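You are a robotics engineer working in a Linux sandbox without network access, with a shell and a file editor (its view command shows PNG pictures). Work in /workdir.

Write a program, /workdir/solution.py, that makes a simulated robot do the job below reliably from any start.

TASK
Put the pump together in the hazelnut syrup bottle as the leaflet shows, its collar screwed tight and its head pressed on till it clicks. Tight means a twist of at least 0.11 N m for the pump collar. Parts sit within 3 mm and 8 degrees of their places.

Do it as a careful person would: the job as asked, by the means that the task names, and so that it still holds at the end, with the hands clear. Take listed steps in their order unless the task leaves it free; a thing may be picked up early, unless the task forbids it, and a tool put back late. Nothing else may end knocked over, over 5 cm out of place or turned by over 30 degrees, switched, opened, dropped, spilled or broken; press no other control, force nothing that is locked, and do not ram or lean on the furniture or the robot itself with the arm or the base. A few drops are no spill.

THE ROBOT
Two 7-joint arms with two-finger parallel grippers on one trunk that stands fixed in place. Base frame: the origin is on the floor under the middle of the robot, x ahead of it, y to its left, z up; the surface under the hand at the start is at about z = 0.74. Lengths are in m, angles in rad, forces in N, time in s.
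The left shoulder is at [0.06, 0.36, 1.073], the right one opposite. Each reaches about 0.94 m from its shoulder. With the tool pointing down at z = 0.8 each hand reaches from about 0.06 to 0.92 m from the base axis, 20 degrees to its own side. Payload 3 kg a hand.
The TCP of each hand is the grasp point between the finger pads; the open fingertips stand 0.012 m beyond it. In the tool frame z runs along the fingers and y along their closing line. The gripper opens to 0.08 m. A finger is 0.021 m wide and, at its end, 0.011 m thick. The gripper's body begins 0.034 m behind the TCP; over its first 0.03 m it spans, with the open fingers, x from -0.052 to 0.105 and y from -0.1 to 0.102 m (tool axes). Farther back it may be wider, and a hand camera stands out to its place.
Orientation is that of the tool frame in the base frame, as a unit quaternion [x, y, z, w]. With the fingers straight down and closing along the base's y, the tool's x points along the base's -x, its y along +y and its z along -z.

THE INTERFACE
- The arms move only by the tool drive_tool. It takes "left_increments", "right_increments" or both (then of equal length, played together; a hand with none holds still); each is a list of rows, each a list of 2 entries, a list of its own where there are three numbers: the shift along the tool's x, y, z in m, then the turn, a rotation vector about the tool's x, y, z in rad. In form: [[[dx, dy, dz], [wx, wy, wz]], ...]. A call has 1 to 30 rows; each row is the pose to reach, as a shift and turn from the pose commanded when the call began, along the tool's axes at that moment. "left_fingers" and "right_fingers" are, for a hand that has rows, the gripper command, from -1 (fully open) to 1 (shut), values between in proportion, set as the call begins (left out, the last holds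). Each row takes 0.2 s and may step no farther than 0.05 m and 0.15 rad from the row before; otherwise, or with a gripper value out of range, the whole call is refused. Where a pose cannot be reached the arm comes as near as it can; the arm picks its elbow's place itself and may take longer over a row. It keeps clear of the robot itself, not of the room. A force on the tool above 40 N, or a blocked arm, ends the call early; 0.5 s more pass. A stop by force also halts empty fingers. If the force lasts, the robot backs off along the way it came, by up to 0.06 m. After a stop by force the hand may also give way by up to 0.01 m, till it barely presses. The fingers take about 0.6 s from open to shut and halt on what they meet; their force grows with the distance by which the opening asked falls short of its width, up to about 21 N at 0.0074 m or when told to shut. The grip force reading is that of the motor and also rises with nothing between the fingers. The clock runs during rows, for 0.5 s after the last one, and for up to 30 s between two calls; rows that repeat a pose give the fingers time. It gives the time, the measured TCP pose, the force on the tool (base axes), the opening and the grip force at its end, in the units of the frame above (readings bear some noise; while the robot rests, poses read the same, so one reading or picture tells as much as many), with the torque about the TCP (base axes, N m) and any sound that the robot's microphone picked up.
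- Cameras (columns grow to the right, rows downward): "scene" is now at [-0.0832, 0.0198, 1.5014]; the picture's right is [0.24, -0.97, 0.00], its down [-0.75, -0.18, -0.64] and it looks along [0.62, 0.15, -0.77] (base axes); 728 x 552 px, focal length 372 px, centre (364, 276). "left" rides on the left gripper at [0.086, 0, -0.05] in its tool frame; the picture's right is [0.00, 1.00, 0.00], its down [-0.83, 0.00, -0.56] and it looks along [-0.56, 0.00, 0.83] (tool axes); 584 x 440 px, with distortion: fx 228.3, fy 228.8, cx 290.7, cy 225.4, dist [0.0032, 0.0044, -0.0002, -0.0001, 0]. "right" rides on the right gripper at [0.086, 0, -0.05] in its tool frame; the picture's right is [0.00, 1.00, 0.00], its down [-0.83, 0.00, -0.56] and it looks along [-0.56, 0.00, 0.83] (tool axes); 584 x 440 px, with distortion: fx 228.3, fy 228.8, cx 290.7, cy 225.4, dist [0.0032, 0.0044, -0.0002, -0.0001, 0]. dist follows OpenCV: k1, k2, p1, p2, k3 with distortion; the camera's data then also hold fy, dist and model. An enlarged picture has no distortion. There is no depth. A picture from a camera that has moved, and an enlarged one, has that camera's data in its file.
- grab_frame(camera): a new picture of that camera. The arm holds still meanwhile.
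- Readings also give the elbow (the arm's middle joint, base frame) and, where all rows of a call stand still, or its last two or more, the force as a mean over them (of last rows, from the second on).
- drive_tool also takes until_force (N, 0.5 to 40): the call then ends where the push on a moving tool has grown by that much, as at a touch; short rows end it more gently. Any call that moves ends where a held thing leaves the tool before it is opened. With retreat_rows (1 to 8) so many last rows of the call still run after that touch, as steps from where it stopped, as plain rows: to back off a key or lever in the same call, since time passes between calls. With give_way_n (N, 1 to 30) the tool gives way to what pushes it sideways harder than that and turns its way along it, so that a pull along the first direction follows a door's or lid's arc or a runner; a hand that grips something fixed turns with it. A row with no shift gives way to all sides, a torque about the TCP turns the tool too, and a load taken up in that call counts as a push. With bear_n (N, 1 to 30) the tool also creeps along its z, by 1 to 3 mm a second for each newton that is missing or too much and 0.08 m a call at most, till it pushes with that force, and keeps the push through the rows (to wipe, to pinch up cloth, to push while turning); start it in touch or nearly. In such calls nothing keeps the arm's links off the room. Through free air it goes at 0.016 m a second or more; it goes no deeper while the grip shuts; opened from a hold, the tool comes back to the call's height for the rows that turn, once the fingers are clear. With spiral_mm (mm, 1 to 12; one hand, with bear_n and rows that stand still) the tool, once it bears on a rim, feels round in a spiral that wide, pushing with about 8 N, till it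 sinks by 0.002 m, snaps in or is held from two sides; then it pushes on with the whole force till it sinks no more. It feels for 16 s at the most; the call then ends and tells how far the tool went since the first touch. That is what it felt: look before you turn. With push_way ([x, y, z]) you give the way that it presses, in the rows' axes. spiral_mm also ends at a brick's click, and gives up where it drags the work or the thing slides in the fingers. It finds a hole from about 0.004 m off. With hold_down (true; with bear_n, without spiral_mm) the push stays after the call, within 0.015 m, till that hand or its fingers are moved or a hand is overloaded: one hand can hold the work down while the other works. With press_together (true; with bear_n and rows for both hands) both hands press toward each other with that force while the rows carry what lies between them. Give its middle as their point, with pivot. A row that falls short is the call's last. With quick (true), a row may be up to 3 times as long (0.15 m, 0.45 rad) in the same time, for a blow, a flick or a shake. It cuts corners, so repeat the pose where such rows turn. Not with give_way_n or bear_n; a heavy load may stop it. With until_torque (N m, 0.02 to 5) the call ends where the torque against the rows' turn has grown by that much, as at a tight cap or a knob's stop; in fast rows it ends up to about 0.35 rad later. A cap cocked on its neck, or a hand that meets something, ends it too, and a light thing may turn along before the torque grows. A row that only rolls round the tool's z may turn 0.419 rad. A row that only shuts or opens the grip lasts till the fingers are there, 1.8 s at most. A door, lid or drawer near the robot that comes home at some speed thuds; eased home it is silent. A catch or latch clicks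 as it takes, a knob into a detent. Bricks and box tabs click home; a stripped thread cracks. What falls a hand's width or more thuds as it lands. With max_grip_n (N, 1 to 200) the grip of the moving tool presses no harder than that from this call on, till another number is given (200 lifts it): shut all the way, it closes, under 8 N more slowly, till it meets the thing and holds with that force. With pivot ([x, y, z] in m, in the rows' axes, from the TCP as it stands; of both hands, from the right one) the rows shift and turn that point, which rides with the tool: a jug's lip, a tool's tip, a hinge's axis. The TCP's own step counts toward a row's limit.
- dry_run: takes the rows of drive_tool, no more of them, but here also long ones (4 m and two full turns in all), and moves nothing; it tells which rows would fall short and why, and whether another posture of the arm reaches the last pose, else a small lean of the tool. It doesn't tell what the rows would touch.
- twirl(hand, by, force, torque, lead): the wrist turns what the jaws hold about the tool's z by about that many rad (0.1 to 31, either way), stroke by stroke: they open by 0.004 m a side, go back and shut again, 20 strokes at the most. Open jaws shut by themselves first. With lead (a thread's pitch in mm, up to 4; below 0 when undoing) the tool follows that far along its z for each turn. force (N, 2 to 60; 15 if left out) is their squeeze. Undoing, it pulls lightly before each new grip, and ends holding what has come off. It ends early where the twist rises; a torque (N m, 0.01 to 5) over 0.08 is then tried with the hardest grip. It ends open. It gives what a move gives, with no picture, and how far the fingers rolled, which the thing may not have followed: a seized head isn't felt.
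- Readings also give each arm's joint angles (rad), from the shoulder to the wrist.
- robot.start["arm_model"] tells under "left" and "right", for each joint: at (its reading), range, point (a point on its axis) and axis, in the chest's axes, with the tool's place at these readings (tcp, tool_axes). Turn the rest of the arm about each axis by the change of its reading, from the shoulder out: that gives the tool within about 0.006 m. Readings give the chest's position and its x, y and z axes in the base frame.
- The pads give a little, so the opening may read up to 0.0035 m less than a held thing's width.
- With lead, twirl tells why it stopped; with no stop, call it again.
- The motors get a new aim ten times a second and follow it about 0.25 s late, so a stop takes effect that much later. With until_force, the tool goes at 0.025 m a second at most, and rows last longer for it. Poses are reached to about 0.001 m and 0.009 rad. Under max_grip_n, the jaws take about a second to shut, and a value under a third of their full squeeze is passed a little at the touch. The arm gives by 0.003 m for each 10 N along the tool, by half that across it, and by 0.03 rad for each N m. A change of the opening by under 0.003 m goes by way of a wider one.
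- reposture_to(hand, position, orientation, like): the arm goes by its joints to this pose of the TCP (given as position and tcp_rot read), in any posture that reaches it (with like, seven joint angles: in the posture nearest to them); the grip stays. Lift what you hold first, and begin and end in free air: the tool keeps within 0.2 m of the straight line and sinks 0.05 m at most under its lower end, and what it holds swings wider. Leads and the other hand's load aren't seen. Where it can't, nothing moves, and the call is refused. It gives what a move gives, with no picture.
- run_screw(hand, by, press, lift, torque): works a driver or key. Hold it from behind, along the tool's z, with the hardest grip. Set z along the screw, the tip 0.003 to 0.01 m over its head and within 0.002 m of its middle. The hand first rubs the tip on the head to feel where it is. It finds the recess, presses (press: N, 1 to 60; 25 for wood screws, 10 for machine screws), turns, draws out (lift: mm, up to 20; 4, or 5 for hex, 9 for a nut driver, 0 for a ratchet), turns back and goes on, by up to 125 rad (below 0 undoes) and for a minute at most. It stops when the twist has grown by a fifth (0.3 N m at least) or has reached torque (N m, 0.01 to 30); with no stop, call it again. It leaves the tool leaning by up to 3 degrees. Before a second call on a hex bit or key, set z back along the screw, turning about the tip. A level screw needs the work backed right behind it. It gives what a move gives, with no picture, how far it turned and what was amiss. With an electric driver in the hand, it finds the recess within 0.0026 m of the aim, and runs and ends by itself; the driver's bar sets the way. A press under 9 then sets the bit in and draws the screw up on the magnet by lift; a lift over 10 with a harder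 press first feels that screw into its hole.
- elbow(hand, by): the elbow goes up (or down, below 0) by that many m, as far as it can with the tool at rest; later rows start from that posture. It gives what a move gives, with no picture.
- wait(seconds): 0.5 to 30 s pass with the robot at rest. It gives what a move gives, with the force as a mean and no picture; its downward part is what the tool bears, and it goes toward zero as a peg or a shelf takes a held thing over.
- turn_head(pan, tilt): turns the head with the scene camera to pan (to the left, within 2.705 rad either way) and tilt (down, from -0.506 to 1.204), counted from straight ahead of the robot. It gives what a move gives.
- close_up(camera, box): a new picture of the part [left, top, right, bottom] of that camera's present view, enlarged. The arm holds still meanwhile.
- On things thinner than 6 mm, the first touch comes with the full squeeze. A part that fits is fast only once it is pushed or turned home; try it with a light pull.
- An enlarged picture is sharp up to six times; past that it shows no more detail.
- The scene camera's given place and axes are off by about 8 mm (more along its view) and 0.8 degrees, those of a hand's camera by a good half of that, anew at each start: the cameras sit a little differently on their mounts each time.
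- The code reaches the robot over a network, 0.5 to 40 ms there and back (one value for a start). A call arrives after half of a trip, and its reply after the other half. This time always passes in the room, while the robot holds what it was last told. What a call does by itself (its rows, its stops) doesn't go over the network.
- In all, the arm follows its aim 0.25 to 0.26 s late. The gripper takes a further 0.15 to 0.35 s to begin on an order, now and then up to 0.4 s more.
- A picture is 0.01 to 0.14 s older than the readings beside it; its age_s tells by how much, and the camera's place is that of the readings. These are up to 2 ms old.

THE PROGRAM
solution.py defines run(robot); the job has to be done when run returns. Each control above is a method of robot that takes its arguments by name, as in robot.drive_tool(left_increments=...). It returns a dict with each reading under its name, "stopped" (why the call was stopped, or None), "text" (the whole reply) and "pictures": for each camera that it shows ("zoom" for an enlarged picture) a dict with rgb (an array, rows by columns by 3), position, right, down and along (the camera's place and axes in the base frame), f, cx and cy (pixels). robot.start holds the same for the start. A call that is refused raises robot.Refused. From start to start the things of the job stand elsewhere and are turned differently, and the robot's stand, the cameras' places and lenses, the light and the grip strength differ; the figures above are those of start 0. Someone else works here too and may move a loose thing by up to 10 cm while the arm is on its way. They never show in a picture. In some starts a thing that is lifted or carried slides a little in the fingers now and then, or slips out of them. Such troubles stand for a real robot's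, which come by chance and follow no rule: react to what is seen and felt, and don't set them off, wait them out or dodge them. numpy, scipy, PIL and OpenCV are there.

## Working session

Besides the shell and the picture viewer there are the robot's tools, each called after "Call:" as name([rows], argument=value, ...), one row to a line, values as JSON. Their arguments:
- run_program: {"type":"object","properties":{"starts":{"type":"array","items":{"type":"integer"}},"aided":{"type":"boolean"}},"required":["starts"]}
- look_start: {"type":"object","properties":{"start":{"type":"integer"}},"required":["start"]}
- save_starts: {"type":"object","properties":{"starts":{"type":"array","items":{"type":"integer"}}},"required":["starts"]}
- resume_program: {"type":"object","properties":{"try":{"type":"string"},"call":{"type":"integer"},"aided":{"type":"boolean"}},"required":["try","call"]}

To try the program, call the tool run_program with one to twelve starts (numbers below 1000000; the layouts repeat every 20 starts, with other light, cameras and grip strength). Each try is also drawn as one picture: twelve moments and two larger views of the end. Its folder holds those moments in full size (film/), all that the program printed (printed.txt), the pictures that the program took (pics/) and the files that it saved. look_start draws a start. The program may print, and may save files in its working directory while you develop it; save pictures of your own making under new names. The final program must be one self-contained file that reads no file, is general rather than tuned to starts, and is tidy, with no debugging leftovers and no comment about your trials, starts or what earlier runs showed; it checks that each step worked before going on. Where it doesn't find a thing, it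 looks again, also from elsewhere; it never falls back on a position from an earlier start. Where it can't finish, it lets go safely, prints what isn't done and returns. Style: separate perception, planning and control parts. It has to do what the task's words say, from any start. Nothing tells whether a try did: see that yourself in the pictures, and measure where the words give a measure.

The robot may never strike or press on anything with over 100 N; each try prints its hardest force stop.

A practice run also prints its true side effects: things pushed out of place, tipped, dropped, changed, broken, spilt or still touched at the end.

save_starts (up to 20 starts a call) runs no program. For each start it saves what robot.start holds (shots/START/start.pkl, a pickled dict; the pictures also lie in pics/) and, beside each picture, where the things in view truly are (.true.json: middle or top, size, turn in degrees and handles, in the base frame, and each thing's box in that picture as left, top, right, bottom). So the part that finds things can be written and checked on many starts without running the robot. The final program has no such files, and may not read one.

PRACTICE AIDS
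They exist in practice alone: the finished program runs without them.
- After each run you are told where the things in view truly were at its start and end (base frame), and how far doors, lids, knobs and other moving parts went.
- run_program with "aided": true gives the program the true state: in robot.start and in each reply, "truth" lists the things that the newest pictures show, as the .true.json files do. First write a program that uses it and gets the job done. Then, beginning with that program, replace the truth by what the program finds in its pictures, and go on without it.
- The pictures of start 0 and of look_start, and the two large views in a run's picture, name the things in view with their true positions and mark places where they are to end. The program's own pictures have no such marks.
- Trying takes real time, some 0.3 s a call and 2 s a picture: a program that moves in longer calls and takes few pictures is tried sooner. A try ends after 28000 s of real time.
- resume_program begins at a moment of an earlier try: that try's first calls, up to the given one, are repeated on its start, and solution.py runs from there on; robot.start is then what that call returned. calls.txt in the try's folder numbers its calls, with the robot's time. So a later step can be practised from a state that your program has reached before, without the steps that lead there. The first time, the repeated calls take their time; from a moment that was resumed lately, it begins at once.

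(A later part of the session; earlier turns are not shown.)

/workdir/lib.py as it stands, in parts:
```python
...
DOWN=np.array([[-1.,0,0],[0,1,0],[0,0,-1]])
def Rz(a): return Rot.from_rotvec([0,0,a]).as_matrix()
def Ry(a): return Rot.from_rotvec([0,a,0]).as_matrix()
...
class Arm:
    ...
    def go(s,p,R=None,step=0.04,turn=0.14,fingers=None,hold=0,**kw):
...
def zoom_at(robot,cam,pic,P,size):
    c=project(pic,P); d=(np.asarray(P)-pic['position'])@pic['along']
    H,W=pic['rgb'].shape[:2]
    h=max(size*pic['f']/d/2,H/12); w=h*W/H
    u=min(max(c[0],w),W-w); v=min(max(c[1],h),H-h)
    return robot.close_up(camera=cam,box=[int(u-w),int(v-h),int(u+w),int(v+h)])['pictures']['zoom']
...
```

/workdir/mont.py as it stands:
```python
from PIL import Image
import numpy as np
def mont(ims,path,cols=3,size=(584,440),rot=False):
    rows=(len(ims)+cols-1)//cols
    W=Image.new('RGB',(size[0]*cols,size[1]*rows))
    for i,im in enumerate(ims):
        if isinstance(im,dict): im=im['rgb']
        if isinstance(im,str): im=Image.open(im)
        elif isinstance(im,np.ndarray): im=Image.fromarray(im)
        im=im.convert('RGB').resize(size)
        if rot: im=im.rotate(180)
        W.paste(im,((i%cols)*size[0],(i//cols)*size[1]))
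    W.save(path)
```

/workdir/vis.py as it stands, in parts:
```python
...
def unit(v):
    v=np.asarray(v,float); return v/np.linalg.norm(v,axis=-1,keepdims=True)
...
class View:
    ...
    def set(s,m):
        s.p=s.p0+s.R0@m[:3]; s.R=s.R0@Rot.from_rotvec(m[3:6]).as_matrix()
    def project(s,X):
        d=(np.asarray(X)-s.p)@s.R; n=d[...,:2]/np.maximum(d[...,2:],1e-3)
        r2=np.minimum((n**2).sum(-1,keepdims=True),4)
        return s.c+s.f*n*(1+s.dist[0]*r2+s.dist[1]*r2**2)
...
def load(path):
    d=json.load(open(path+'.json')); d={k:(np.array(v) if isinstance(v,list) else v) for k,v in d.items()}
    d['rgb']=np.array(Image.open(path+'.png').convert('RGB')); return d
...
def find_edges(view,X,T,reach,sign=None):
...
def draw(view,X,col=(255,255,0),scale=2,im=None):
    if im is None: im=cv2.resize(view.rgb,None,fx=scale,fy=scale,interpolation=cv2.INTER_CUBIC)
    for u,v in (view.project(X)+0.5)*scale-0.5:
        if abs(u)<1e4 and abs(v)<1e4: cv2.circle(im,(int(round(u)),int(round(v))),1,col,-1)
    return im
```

```bash
cd /workdir; sed -i 's/^        s.log=np.log.*$/        s.rgb_f=cv2.GaussianBlur(s.rgb.astype(np.float32),(0,0),0.8)/' vis.py
cat > fing.py <<'E'
from vis import *
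import pickle
from mont import mont
cal=pickle.load(open('runs/006_start16/cal.pkl','rb'))
o=pickle.load(open('runs/006_start16/out.pkl','rb'))
# params in mm
P0=dict(a=8.7,z0=-6.2,b1=9.6,a1=8.9,b1e=9.6,b2=8.4,xt=7.1,zt=10.7,s5=0.55,x5=-0.05,y5=8.4,y6=17.5,s6=0.55,x6=.05,y7=0.2,y8=14.7,y8e=14.7,z2=-6.4)
names=list(P0)
def segs(q):
    g=dict(zip(names,q)); globals().update(g)
    return np.array([
     [(a1,b1,z0+1),(a1,b1e,8)],
     [(a-1.5,b2,z2),(-a+1.5,b2,z2)],
     [(-a,1,z0),(-a,7.5,z0)],
     [(xt,1.5,zt),(xt,8,zt)],
     [(-a+x5*1,y5+s5*1,z2-1),(-a+x5*24,y5+s5*24,z2-24)],
     [(a+x6*1,y6+s6*1,z2-1),(a+x6*17,y6+s6*17,z2-17)],
     [(-a,y7,z0+1),(-a,y7,z0+5.5)],
     [(a,y8,z0+1),(a,y8e,8)],
     [(a,1,z0),(a,7.5,z0)],
    ])*1e-3
def pts(q,w):
    S=segs(q); X=[];T=[];I=[]
    for sg in(1,-1):
        for k,s in enumerate(S):
            t=np.linspace(0,1,12)[:,None]; x=s[0]+t*(s[1]-s[0]); x=(x+[0,w/2,0])*[1,sg,1]
            X.append(x); T.append(np.tile(unit((s[1]-s[0])*[1,sg,1]),(12,1))); I+= [k]*12
    return np.vstack(X),np.vstack(T),np.array(I)
V=[(e['side'],e['r'][e['side']+'_width'],View(e['pic'],cal[e['side']],tool=True)) for e in o if e['kind']=='fzoom' and e['r'][e['side']+'_width']>0.01]
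x=np.r_[list(P0.values()),cal['left']*1e3,cal['right']*1e3]; x0=x.copy(); n=len(names)
sig=np.r_[np.full(n,1.0),[.15,.15,1,.3,.3,.4]*2]
for reach in (12,8,5,3,3):
    obs=[]
    for s,w,v in V:
        v.set(x[n:n+6]/1e3 if s=='left' else x[n+6:]/1e3)
        X,T,I=pts(x[:n],w); obs.append(find_edges(v,X,T,reach))
    def res(x,split=False):
        out=[]
        for (s,w,v),(uv,nn,ok,b) in zip(V,obs):
            v.set(x[n:n+6]/1e3 if s=='left' else x[n+6:]/1e3)
            X,T,I=pts(x[:n],w); r=((v.project(X)-uv)*nn).sum(1)
            out.append((r[ok],I[ok]))
        if split: return np.concatenate([a for a,b in out]),np.concatenate([b for a,b in out])
        return np.concatenate([a for a,b in out]+[(x-x0)/sig*0.5])
    x=least_squares(res,x,loss='cauchy',f_scale=reach/5).x
    r,I=res(x,True); print(reach,[(k,int((I==k).sum()),round(float(np.median(abs(r[I==k]))),2)) for k in range(9)])
print(dict(zip(names,np.round(x[:n],3).tolist()))); print(np.round(x[n:],2)); print(np.round(x0[n:],2))
print(np.round(segs(x[:n])*1e3,2).tolist())
mont([draw(v,pts(x[:n],w)[0]) for s,w,v in V[:3]+V[5:6]],'pics/a.png',cols=2,size=(876,660))
E
python3 fing.py
```

```text
12 [(0, 96, 0.36), (1, 66, 0.36), (2, 71, 0.33), (3, 96, 0.33), (4, 53, 0.34), (5, 37, 0.38), (6, 96, 0.34), (7, 96, 0.45), (8, 89, 0.15)]
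8 [(0, 96, 0.36), (1, 96, 0.35), (2, 96, 0.38), (3, 96, 0.32), (4, 48, 0.26), (5, 42, 0.18), (6, 96, 0.27), (7, 96, 0.42), (8, 90, 0.12)]
5 [(0, 96, 0.36), (1, 96, 0.31), (2, 96, 0.33), (3, 96, 0.3), (4, 48, 0.25), (5, 46, 0.2), (6, 96, 0.25), (7, 96, 0.35), (8, 89, 0.11)]
3 [(0, 96, 0.35), (1, 96, 0.31), (2, 96, 0.32), (3, 96, 0.28), (4, 48, 0.24), (5, 46, 0.18), (6, 96, 0.23), (7, 96, 0.3), (8, 89, 0.11)]
3 [(0, 96, 0.33), (1, 96, 0.3), (2, 96, 0.32), (3, 96, 0.3), (4, 48, 0.25), (5, 45, 0.21), (6, 96, 0.23), (7, 96, 0.3), (8, 90, 0.12)]
{'a': 8.841, 'z0': -6.032, 'b1': 9.589, 'a1': 8.796, 'b1e': 9.539, 'b2': 8.05, 'xt': 6.984, 'zt': 10.606, 's5': 0.59, 'x5': -0.11, 'y5': 7.996, 'y6': 15.836, 's6': 0.579, 'x6': 0.082, 'y7': 0.089, 'y8': 14.338, 'y8e': 14.218, 'z2': -6.538}
[ 2.84 -2.36 10.23  2.69 -4.71  0.76 -0.42 -1.68 11.47  5.89  3.14  1.31]
[ 2.59 -2.31  9.97  2.73 -4.79  1.66  0.26 -1.77  8.84  5.81  3.11  1.34]
[[[8.8, 9.59, -5.03], [8.8, 9.54, 8.0]], [[7.34, 8.05, -6.54], [-7.34, 8.05, -6.54]], [[-8.84, 1.0, -6.03], [-8.84, 7.5, -6.03]], [[6.98, 1.5, 10.61], [6.98, 8.0, 10.61]], [[-8.95, 8.59, -7.54], [-11.48, 22.16, -30.54]], [[8.92, 16.41, -7.54], [10.24, 25.68, -23.54]], [[-8.84, 0.09, -5.03], [-8.84, 0.09, -0.53]], [[8.84, 14.34, -5.03], [8.84, 14.22, 8.0]], [[8.84, 1.0, -6.03], [8.84, 7.5, -6.03]]]
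```

View /workdir/pics/a.png

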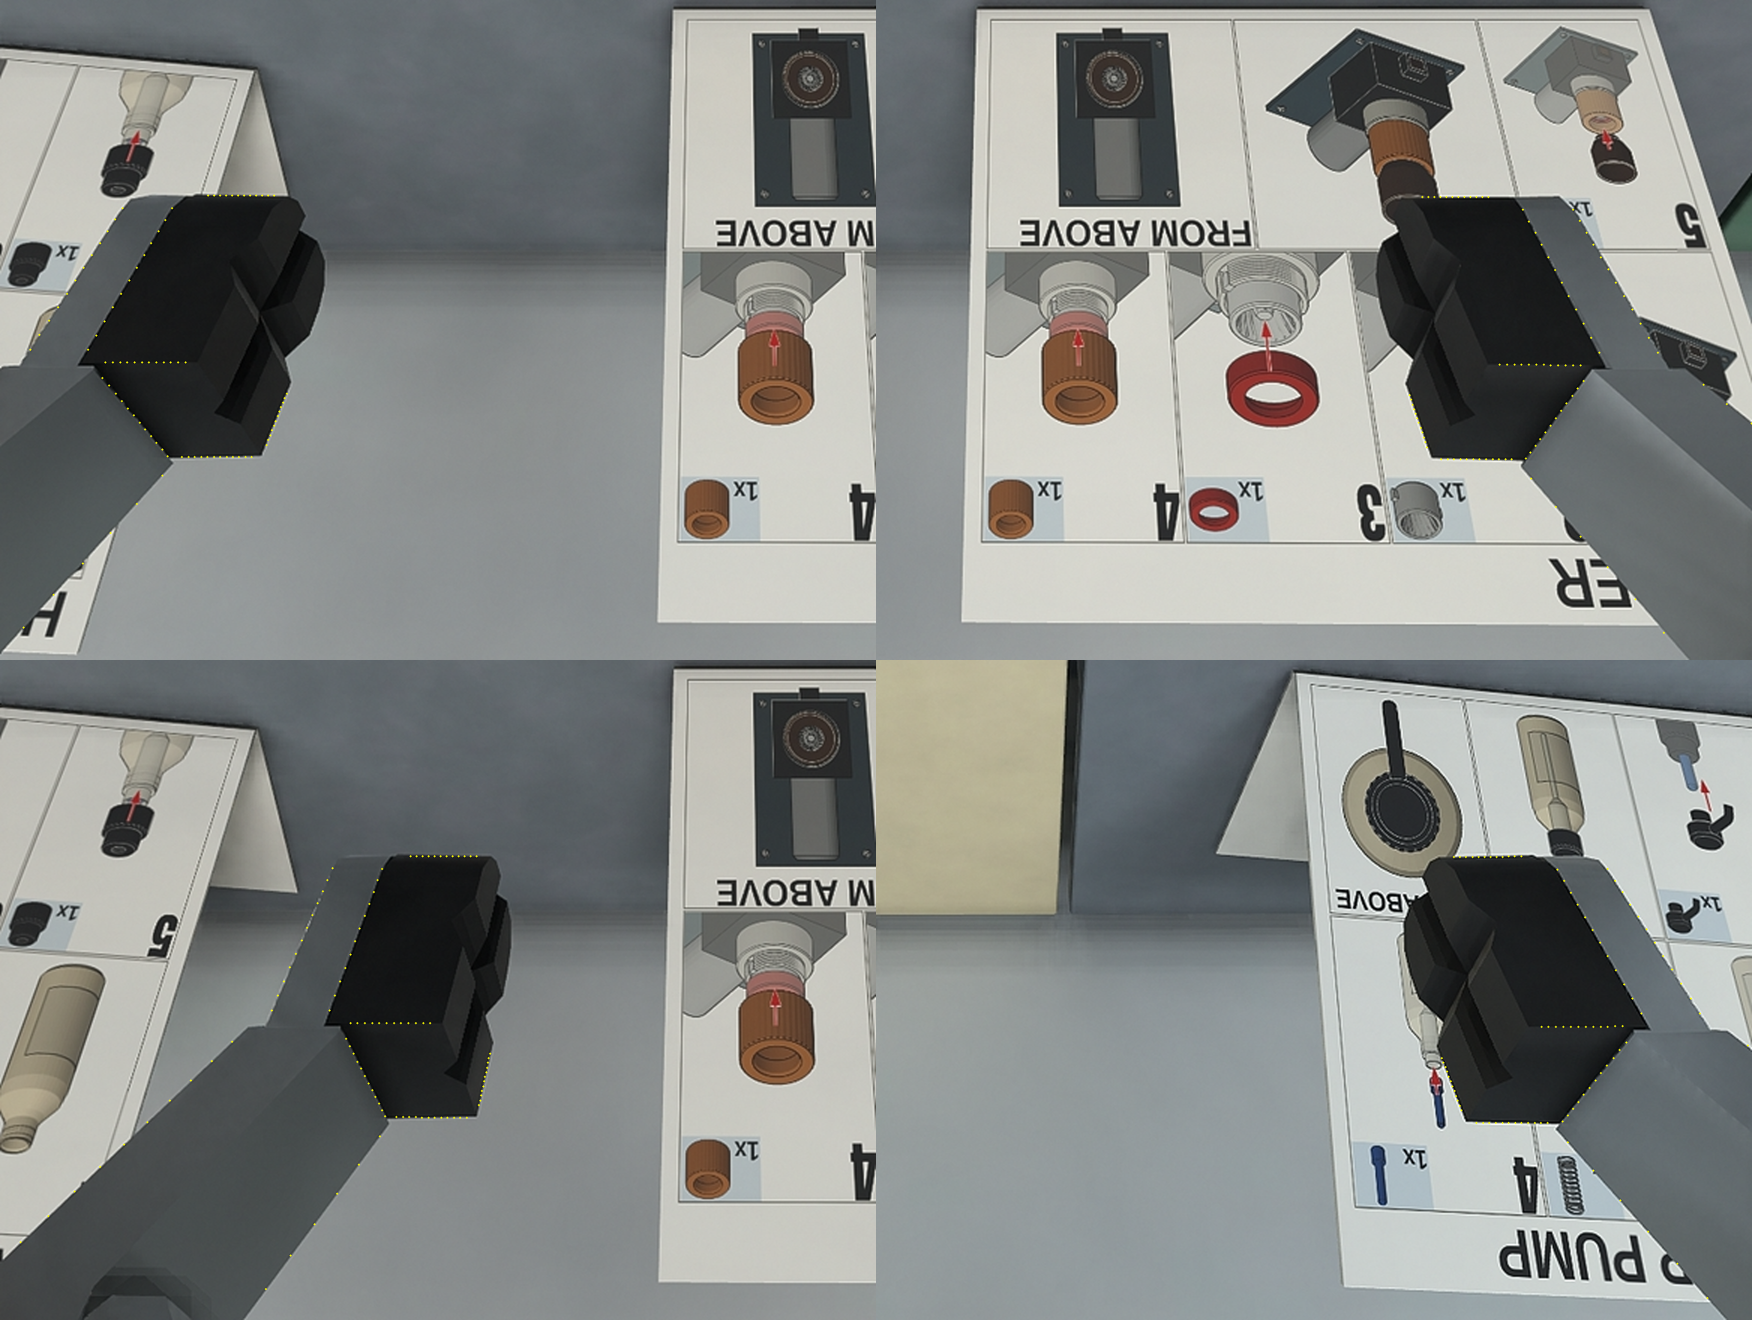

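```bash
cd /workdir; cat >> fing.py <<'E'
q=x[:n]
for side in('left','right'):
    m=x[n:n+6].copy() if side=='left' else x[n+6:].copy()
    def res(m,split=False):
        out=[]
        for (s,w,v),(uv,nn,ok,b) in zip(V,obs):
            if s!=side: continue
            v.set(m/1e3); X,T,I=pts(q,w); d=v.project(X)-uv; r=(d*nn).sum(1); out.append(r[ok])
            if split:
                sh=np.linalg.lstsq(nn[ok],r[ok],rcond=None)[0]; print('  shift',np.round(sh,2),'rest',np.round(np.median(abs(r[ok]-nn[ok]@sh)),2))
        return np.concatenate(out)
    r=least_squares(res,m,loss='cauchy',f_scale=.6); print(side,np.round(r.x,2),np.round(np.sqrt(np.diag(np.linalg.inv(r.jac.T@r.jac)))*.4,2)); res(r.x,True)
E
python3 fing.py | tail -14
```

```text
{'a': 8.841, 'z0': -6.032, 'b1': 9.589, 'a1': 8.796, 'b1e': 9.539, 'b2': 8.05, 'xt': 6.984, 'zt': 10.606, 's5': 0.59, 'x5': -0.11, 'y5': 7.996, 'y6': 15.836, 's6': 0.579, 'x6': 0.082, 'y7': 0.089, 'y8': 14.338, 'y8e': 14.218, 'z2': -6.538}
[ 2.84 -2.36 10.23  2.69 -4.71  0.76 -0.42 -1.68 11.47  5.89  3.14  1.31]
[ 2.59 -2.31  9.97  2.73 -4.79  1.66  0.26 -1.77  8.84  5.81  3.11  1.34]
[[[8.8, 9.59, -5.03], [8.8, 9.54, 8.0]], [[7.34, 8.05, -6.54], [-7.34, 8.05, -6.54]], [[-8.84, 1.0, -6.03], [-8.84, 7.5, -6.03]], [[6.98, 1.5, 10.61], [6.98, 8.0, 10.61]], [[-8.95, 8.59, -7.54], [-11.48, 22.16, -30.54]], [[8.92, 16.41, -7.54], [10.24, 25.68, -23.54]], [[-8.84, 0.09, -5.03], [-8.84, 0.09, -0.53]], [[8.84, 14.34, -5.03], [8.84, 14.22, 8.0]], [[8.84, 1.0, -6.03], [8.84, 7.5, -6.03]]]
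left [ 2.78 -2.39 10.24  2.36 -4.24  0.46] [0.06 0.04 0.03 0.56 0.47 0.3 ]
  shift [0.22 0.02] rest 0.18
  shift [-0.4  -0.01] rest 0.27
  shift [-0.34  0.  ] rest 0.16
  shift [0.57 0.05] rest 0.24
right [-0.44 -1.65 11.45  6.38  3.3   1.2 ] [0.05 0.04 0.03 0.54 0.44 0.29]
  shift [-0.15 -0.01] rest 0.16
  shift [0.25 0.03] rest 0.14
  shift [ 0.29 -0.11] rest 0.13
  shift [-0.34  0.1 ] rest 0.18
```

```bash
cd /workdir; cat >> vis.py <<'E'

# ---- fingers
FINGER_EDGES=1e-3*np.array([[[8.8,9.59,-5],[8.8,9.54,8]],[[7.3,8.05,-6.54],[-7.3,8.05,-6.54]],[[-8.84,1,-6.03],[-8.84,7.5,-6.03]],[[6.98,1.5,10.61],[6.98,8,10.61]],[[-8.84,0.09,-5],[-8.84,0.09,-0.5]],
 [[-8.95,8.59,-7.54],[-11.48,22.16,-30.54]],[[8.92,16.41,-7.54],[10.24,25.68,-23.54]],[[8.84,14.34,-5],[8.84,14.22,8]],[[8.84,1,-6.03],[8.84,7.5,-6.03]]])
def finger_contour(width,n=12,edges=FINGER_EDGES):
    t=np.linspace(0,1,n)[None,:,None]
    X=(edges[:,:1]+t*(edges[:,1:]-edges[:,:1])+[0,width/2,0]).reshape(-1,3)
    T=np.repeat(unit(edges[:,1]-edges[:,0]),n,0)
    return np.vstack([X,X*[1,-1,1]]),np.vstack([T,T*[1,-1,1]])
def sample(img,uv):
    uv=np.asarray(uv,np.float32); shape=uv.shape[:-1]; flat=uv.reshape(-1,2); n=len(flat)
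    pad=np.zeros((-n%1024,2),np.float32); m=np.vstack([flat,pad]).reshape(-1,1024,2)
    out=cv2.remap(img,m,None,cv2.INTER_LINEAR,borderMode=cv2.BORDER_REPLICATE)
    return out.reshape((-1,)+img.shape[2:])[:n].reshape(shape+img.shape[2:])
def coarse_mount(v,width):
    grey=np.log(cv2.GaussianBlur(v.rgb.mean(2).astype(np.float32),(0,0),1.0)+10)
    X,T=finger_contour(width,4,FINGER_EDGES[:5])
    v.set(np.zeros(6)); uv=v.project(X); t=unit(v.project(X+1e-4*T)-uv); n=t[:,::-1]*[1,-1]
    mid=v.project(np.c_[0*X[:,0],np.sign(X[:,1])*(width/2+0.004),0*X[:,0]+.002])
    n*=np.sign(((uv-mid)*n).sum(1))[:,None]
    g=np.stack(np.meshgrid(np.arange(-14,14.1,1),np.arange(-14,14.1,1),np.arange(-16,24.1,1.5),indexing='ij'),-1).reshape(-1,3)*1e-3
    P=v.project(X[None]-(g@v.R.T)[:,None])
    sc=np.clip(sample(grey,P+2.5*n)-sample(grey,P-2.5*n),-0.6,0.6).mean(1)
    return np.r_[g[sc.argmax()],0,0,0],sc.max()
def calibrate(views,widths,m,reaches=(10,6,4,3)):
    ws=sorted(set(widths)); x=np.r_[m*1e3,np.zeros(len(ws))]
    def contour(x,v,w):
        v.set(x[:6]/1e3); return finger_contour(w+x[6+ws.index(w)]/1e3)
    for reach in reaches:
        obs=[find_edges(v,*contour(x,v,w),reach) for v,w in zip(views,widths)]
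        def res(x):
            r=np.concatenate([((v.project(contour(x,v,w)[0])-uv)*n).sum(1)[ok] for v,w,(uv,n,ok,_) in zip(views,widths,obs)])
            s=reach/6
            return np.r_[np.sign(r)*s*np.sqrt(np.log1p((r/s)**2)),x[3:6]/8*0.5,x[6:]/0.1*0.5]
        r=least_squares(res,x); x=r.x
    return x[:6]/1e3,np.mean(abs(r.fun[:-3-len(ws)])<0.4),x[6:]
E
cat > t1.py <<'E'
from vis import *
import pickle,time
for s in range(20):
    d=pickle.load(open(f'shots/{s}/start.pkl','rb'))
    for side in('left','right'):
        t=time.time()
        v=View(d['pictures'][side],tool=True); m,sc=coarse_mount(v,0.08); m2,q,dw=calibrate([v],[0.08],m,(4,3,3))
        print(s,side,m[:3]*1e3,round(sc,2),np.round(m2*1e3,1),round(q,2),round(time.time()-t,2), d['pictures'][side]['f'],d['pictures'][side]['dist'][:2])
E
python3 t1.py
```

```text
0 left [-5.   4.  -2.5] 0.6 [-4.4  4.3 -1.9 -3.6 -0.2  0.6] 0.97 0.49 228.3 [0.0032 0.0044]
0 right [-2.  -3.   0.5] 0.6 [-1.7 -2.5  1.1  1.4 -0.1  6.7] 0.95 0.34 228.3 [0.0032 0.0044]
1 left [ 1.  -5.   0.5] 0.6 [ 1.2 -5.6  1.1 -5.9 -1.5  1.5] 0.96 0.33 228.3 [0.0032 0.0044]
1 right [1.  0.  6.5] 0.59 [ 1.2 -1.2  6.1 -2.7 -1.8 -1.8] 0.95 0.33 228.3 [0.0032 0.0044]
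2 left [-2. -1.  2.] 0.59 [-2.2 -1.1  2.9 -5.8 -2.7 -5.5] 0.9 0.33 228.3 [0.0032 0.0044]
2 right [-3.   0.   0.5] 0.6 [-2.8 -0.7  0.3 -0.1 -6.2  1.7] 0.96 0.34 228.3 [0.0032 0.0044]
3 left [ 0.   1.  -5.5] 0.6 [ 0.3  0.8 -5.  -2.4 -0.2  7.2] 0.95 0.38 228.3 [0.0032 0.0044]
3 right [-2.   6.  -8.5] 0.6 [-1.6  5.8 -7.6 -2.6 -3.5 -4.4] 0.89 0.33 228.3 [0.0032 0.0044]
4 left [-1. -3. -1.] 0.6 [-0.8 -3.1 -1.1 -1.9  0.7 -1.2] 0.92 0.34 228.3 [0.0032 0.0044]
4 right [-1.   6.  -5.5] 0.59 [-0.3  6.  -6.3  2.3  0.6  8. ] 0.93 0.33 228.3 [0.0032 0.0044]
5 left [0.  0.  3.5] 0.6 [ 0.2 -0.1  4.  -2.4  1.2  2.6] 0.87 0.33 228.3 [0.0032 0.0044]
5 right [ 5.  -4.   3.5] 0.6 [ 4.4 -3.1  3.4  8.3  7.7  0.6] 0.91 0.34 228.3 [0.0032 0.0044]
6 left [ 0. -3.  2.] 0.57 [ 0.7 -3.   1.2  3.6  3.6 12.8] 0.89 0.35 228.3 [0.0032 0.0044]
6 right [-2.   1.   0.5] 0.6 [-1.4  1.1  0.2 -0.3 -3.4 -1.1] 0.91 0.4 228.3 [0.0032 0.0044]
7 left [ 3.  -4.  -2.5] 0.59 [ 3.5 -4.5 -2.5 -2.1 -2.1 -6.9] 0.93 0.33 228.3 [0.0032 0.0044]
7 right [-3. -7.  2.] 0.6 [-1.9 -7.6  1.  -0.1 -7.2  9.1] 0.93 0.34 228.3 [0.0032 0.0044]
8 left [3.  1.  0.5] 0.59 [ 2.8  0.3  1.1 -3.9  0.8  1.8] 0.86 0.38 228.3 [0.0032 0.0044]
8 right [-5.   4.  12.5] 0.59 [-4.4  4.1 11.7  3.8 -3.5 -3.6] 0.95 0.31 228.3 [0.0032 0.0044]
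9 left [ 0. -4.  8.] 0.6 [-0.5 -3.9  7.8  3.2  4.6  3.7] 0.94 0.32 228.3 [0.0032 0.0044]
9 right [  0.  -2. -10.] 0.6 [-0.4 -1.  -9.1  2.5 -0.  -4.7] 0.94 0.31 228.3 [0.0032 0.0044]
10 left [ 0.  0. -4.] 0.6 [ 0.9  0.6 -3.3  2.  -4.6  0.9] 0.89 0.41 228.3 [0.0032 0.0044]
10 right [0.  3.  3.5] 0.6 [ 0.4  3.5  4.1  2.7 -0.9  7.8] 0.9 0.32 228.3 [0.0032 0.0044]
11 left [-2.   1.  -8.5] 0.6 [-2.5  0.7 -7.4 -3.6  3.1  6.5] 0.94 0.32 228.3 [0.0032 0.0044]
11 right [ 3.  4. -4.] 0.6 [ 2.7  4.4 -3.7  3.1  0.5 -6.5] 0.81 0.33 228.3 [0.0032 0.0044]
12 left [-3.  1.  2.] 0.6 [-3.5  1.3  1.8  5.7 -2.1 -4.6] 0.95 0.33 228.3 [0.0032 0.0044]
12 right [-3. -4. 14.] 0.6 [-2.3 -4.1 13.7  2.9 -3.6 10.5] 0.94 0.31 228.3 [0.0032 0.0044]
13 left [-2. -1. -1.] 0.6 [-1.7 -1.3  0.3 -5.4 -3.1  2. ] 0.9 0.34 228.3 [0.0032 0.0044]
13 right [-1. -1. -4.] 0.58 [-0.8  0.2 -3.1  8.6  0.1  1.8] 0.92 0.38 228.3 [0.0032 0.0044]
14 left [-1.  0.  5.] 0.6 [-1.  -0.3  4.8 -1.4 -2.8 -0.2] 0.82 0.35 228.3 [0.0032 0.0044]
14 right [-3.  3.  2.] 0.6 [-2.7  3.   1.6  0.1  0.  -4.1] 0.88 0.36 228.3 [0.0032 0.0044]
15 left [ 3.  -2.  -2.5] 0.6 [ 3.3 -1.6 -1.8  0.2 -3.6  6.6] 0.9 0.34 228.3 [0.0032 0.0044]
15 right [ 5.   2.  -2.5] 0.6 [ 5.   2.1 -3.   1.8  3.2  1.6] 0.81 0.34 228.3 [0.0032 0.0044]
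16 left [ 2.  -3.   9.5] 0.58 [ 2.9 -2.3 10.2  2.  -4.4  0.4] 0.95 0.34 228.3 [0.0032 0.0044]
16 right [ 0. -2. 11.] 0.6 [-0.1 -1.6 11.3  6.   1.7  1.9] 0.97 0.41 228.3 [0.0032 0.0044]
17 left [ 3.   3.  -8.5] 0.6 [ 2.   2.6 -7.5 -4.7  5.2  1.3] 0.95 0.35 228.3 [0.0032 0.0044]
17 right [1. 4. 2.] 0.58 [ 1.5  4.1  2.9 -0.  -2.6 -1.1] 0.87 0.35 228.3 [0.0032 0.0044]
18 left [-2.   4.   3.5] 0.6 [-2.1  3.5  3.3 -5.   2.2  4.6] 0.91 0.25 228.3 [0.0032 0.0044]
18 right [1. 3. 5.] 0.6 [ 1.   1.9  5.6 -8.9 -3.6  0.8] 0.95 0.23 228.3 [0.0032 0.0044]
19 left [ 0.  -4.   3.5] 0.58 [ 0.2 -4.   2.7  7.6  1.4  2.1] 0.96 0.23 228.3 [0.0032 0.0044]
19 right [-4.   6.   0.5] 0.59 [-4.   4.4  0.4 -8.8  2.7  1.9] 0.9 0.25 228.3 [0.0032 0.0044]
```

```bash
cd /workdir; cat >> lib.py <<'E'
from vis import View,coarse_mount,calibrate
def calib(A):
    robot=A.robot
    r=A.go(A.p,fingers=0,hold=5); w=r[A.side+'_width']
    m,_=coarse_mount(View(robot.start['pictures'][A.side],tool=True),0.08)
    vs=[View(robot.start['pictures'][A.side],tool=True)]; ws=[0.08]
    m,_,_=calibrate(vs,ws,m,(4,3))
    vs=[View(robot.close_up(camera=A.side,box=b)['pictures']['zoom'],tool=True) for b in ([100,265,332,440],[252,265,484,440])]; ws=[w,w]
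    r=A.go(A.p,fingers=-1,hold=5); w=r[A.side+'_width']
    vs+=[View(robot.close_up(camera=A.side,box=b)['pictures']['zoom'],tool=True) for b in ([60,265,292,440],[292,265,524,440])]; ws+=[w,w]
    A.mount,q,dw=calibrate(vs,ws,m,(5,3,3)); print('mount',A.side,np.round(A.mount*1e3,2),q,dw)
    return A.mount
E
cat > solution.py <<'E'
import sys,os
sys.path.insert(0,'/workdir')
from lib import *
import pickle
def run(robot):
    st={'r':robot.start}
    T={t['name']:t for t in robot.start['truth']}
    L=Arm(robot,'left',st); R=Arm(robot,'right',st)
    L.go([0.45,0.45,1.1]); R.go([0.45,-0.45,1.1])
    out=[]
    for A in (L,R): calib(A)
    names=['hazelnut syrup bottle','pump barrel','pump spring','pump plunger','pump collar','pump head','drying stand']
    for A,p,Rt in ((R,[0.45,-0.36,0.86],Rz(1.3)@Ry(-0.6)@DOWN),(L,[0.47,0.33,0.86],Rz(-1.4)@Ry(-0.6)@DOWN),(R,[0.38,-0.03,0.96],DOWN),(R,[0.5,-0.1,0.96],Rz(1.5)@DOWN),(R,[0.5,0.1,0.96],Rz(-1.2)@DOWN),(L,[0.38,-0.03,0.96],DOWN),(L,[0.5,0.1,0.96],Rz(-1.5)@DOWN)):
        A.go([p[0],p[1],1.05],Rt); r=A.go(p,Rt,hold=3)
        pic=robot.grab_frame(camera=A.side)['pictures'][A.side]
        out.append(dict(name='wide',side=A.side,pic=pic,mount=A.mount,r={a:b for a,b in r.items() if a not in('pictures','text')}))
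        for n in names:
            c=project(pic,T[n]['centre'])
            if 0<c[0]<584 and 0<c[1]<440:
                out.append(dict(name=n,side=A.side,pic=zoom_at(robot,A.side,pic,T[n]['centre'],max(T[n]['size'])*1.15),mount=A.mount,truth=T[n]))
        A.go([p[0],p[1],1.05],Rt)
        A.go([0.45,0.45 if A is L else -0.45,1.1],DOWN)
    pickle.dump(out,open('out.pkl','wb'))
E
```

```text
(no output)
```

Call:
run_program(starts=[16], aided=true)

```text
start 16: the program ran to its end; ended at 86 s after 98 calls; force stops 0; side effects: none; picture: runs/007_start16/film.png
truly, at the start (base frame, m): hazelnut syrup bottle middle [0.446, -0.13, 0.812], turned 107.0 degrees; pump barrel middle [0.574, 0.067, 0.825], turned -82.0 degrees; pump spring middle [0.523, 0.167, 0.758], turned 176.0 degrees; pump plunger middle [0.508, -0.044, 0.767], turned -127.0 degrees; pump collar middle [0.415, 0.007, 0.756], turned 35.0 degrees; pump head middle [0.658, -0.003, 0.753], turned 102.0 degrees; drying stand middle [0.585, -0.01, 0.773], turned -82.0 degrees; pump leaflet middle [0.876, -0.081, 0.873], turned -98.0 degrees
truly, at the end (base frame, m): hazelnut syrup bottle middle [0.446, -0.13, 0.812], turned 107.0 degrees; pump barrel middle [0.574, 0.067, 0.825], turned -82.0 degrees; pump spring middle [0.523, 0.167, 0.758], turned 176.0 degrees; pump plunger middle [0.508, -0.044, 0.767], turned -127.0 degrees; pump collar middle [0.415, 0.007, 0.756], turned 35.0 degrees; pump head middle [0.658, -0.003, 0.753], turned 102.0 degrees; bean funnel middle [0.53, 0.63, 0.873], turned -90.0 degrees; worn burr middle [0.46, 0.46, 0.752], turned -70.0 degrees; scrap tray middle [0.61, 0.46, 0.754], turned -90.0 degrees; blue espresso cup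 middle [0.44, -0.69, 0.771], turned -85.0 degrees; green espresso cup middle [0.555, -0.685, 0.771], turned -110.0 degrees
mount left [ 2.91 -2.26 10.27  3.43 -5.34  1.11] 0.7877237851662404 [-0.25945662  0.20606934]
mount right [-0.46 -1.72 11.43  5.77  3.32  0.93] 0.8670076726342711 [ 0.02620763 -0.09339748]
```

```bash
cd /workdir; cat > t2.py <<'E'
from vis import *
import pickle
o=pickle.load(open('runs/007_start16/out.pkl','rb'))
def rect(e,c,half,z0,z1,ppm):
    v=View(e['pic'],e['mount']); d=np.r_[c[:2]-v.p[:2],0]; el=np.degrees(np.arctan2(v.p[2]-(z0+z1)/2,np.linalg.norm(d))); s=np.cross(unit(d),[0,0,1])
    a=np.arange(-half,half,1/ppm/1e3); z=np.arange(z1,z0,-1/ppm/1e3)
    X=np.r_[c[:2],0]+a[None,:,None]*s+z[:,None,None]*np.array([0,0,1.])
    im=sample(v.rgb,v.project(X)); im=np.ascontiguousarray((255*(im/255.)**0.7).astype('uint8'))
    st=5 if ppm>7 else 10
    for k in range(0,200,st):
        y=int((z1-0.74-k/1e3)*1e3*ppm); cv2.line(im,(0,y),(12,y),(255,255,0),1); cv2.putText(im,str(k),(14,y+4),0,0.4,(255,255,0))
    for k in range(-40,41,st):
        x=int((half*1e3+k)*ppm); cv2.line(im,(x,0),(x,12),(255,255,0),1); cv2.putText(im,str(k),(x-6,24),0,0.35,(255,255,0))
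    cv2.putText(im,'el %d'%el,(50,50),0,0.5,(0,255,0))
    return im
def show(name,idx,half,h,ppm,off=(0,0)):
    es=[e for e in o if e['name']==name]
    return [rect(es[i],np.array(es[i]['truth']['centre'])+np.r_[off,0],half,0.73,0.74+h,ppm) for i in idx]
print([(e['name'],e['side']) for e in o[:16]])
a=show('hazelnut syrup bottle',[0,1],0.04,0.16,6)+show('pump barrel',[0,1],0.025,0.16+0.01,6)
H=max(i.shape[0] for i in a); Image.fromarray(np.hstack([np.pad(i,((H-i.shape[0],0),(0,0),(0,0))) for i in a])).save('pics/a.png')
a=show('pump plunger',[1],0.016,0.06,12)+show('pump collar',[0],0.024,0.06,12)+show('pump spring',[1],0.014,0.06,12)+show('pump head',[0],0.024,0.06,12,(-0.019,-0.004))
H=max(i.shape[0] for i in a); Image.fromarray(np.hstack([np.pad(i,((H-i.shape[0],0),(0,0),(0,0))) for i in a])).save('pics/b.png')
E
python3 t2.py
```

```text
[('wide', 'right'), ('hazelnut syrup bottle', 'right'), ('pump barrel', 'right'), ('pump spring', 'right'), ('pump plunger', 'right'), ('pump collar', 'right'), ('pump head', 'right'), ('drying stand', 'right'), ('wide', 'left'), ('hazelnut syrup bottle', 'left'), ('pump barrel', 'left'), ('pump spring', 'left'), ('pump plunger', 'left'), ('pump collar', 'left'), ('pump head', 'left'), ('drying stand', 'left')]
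```

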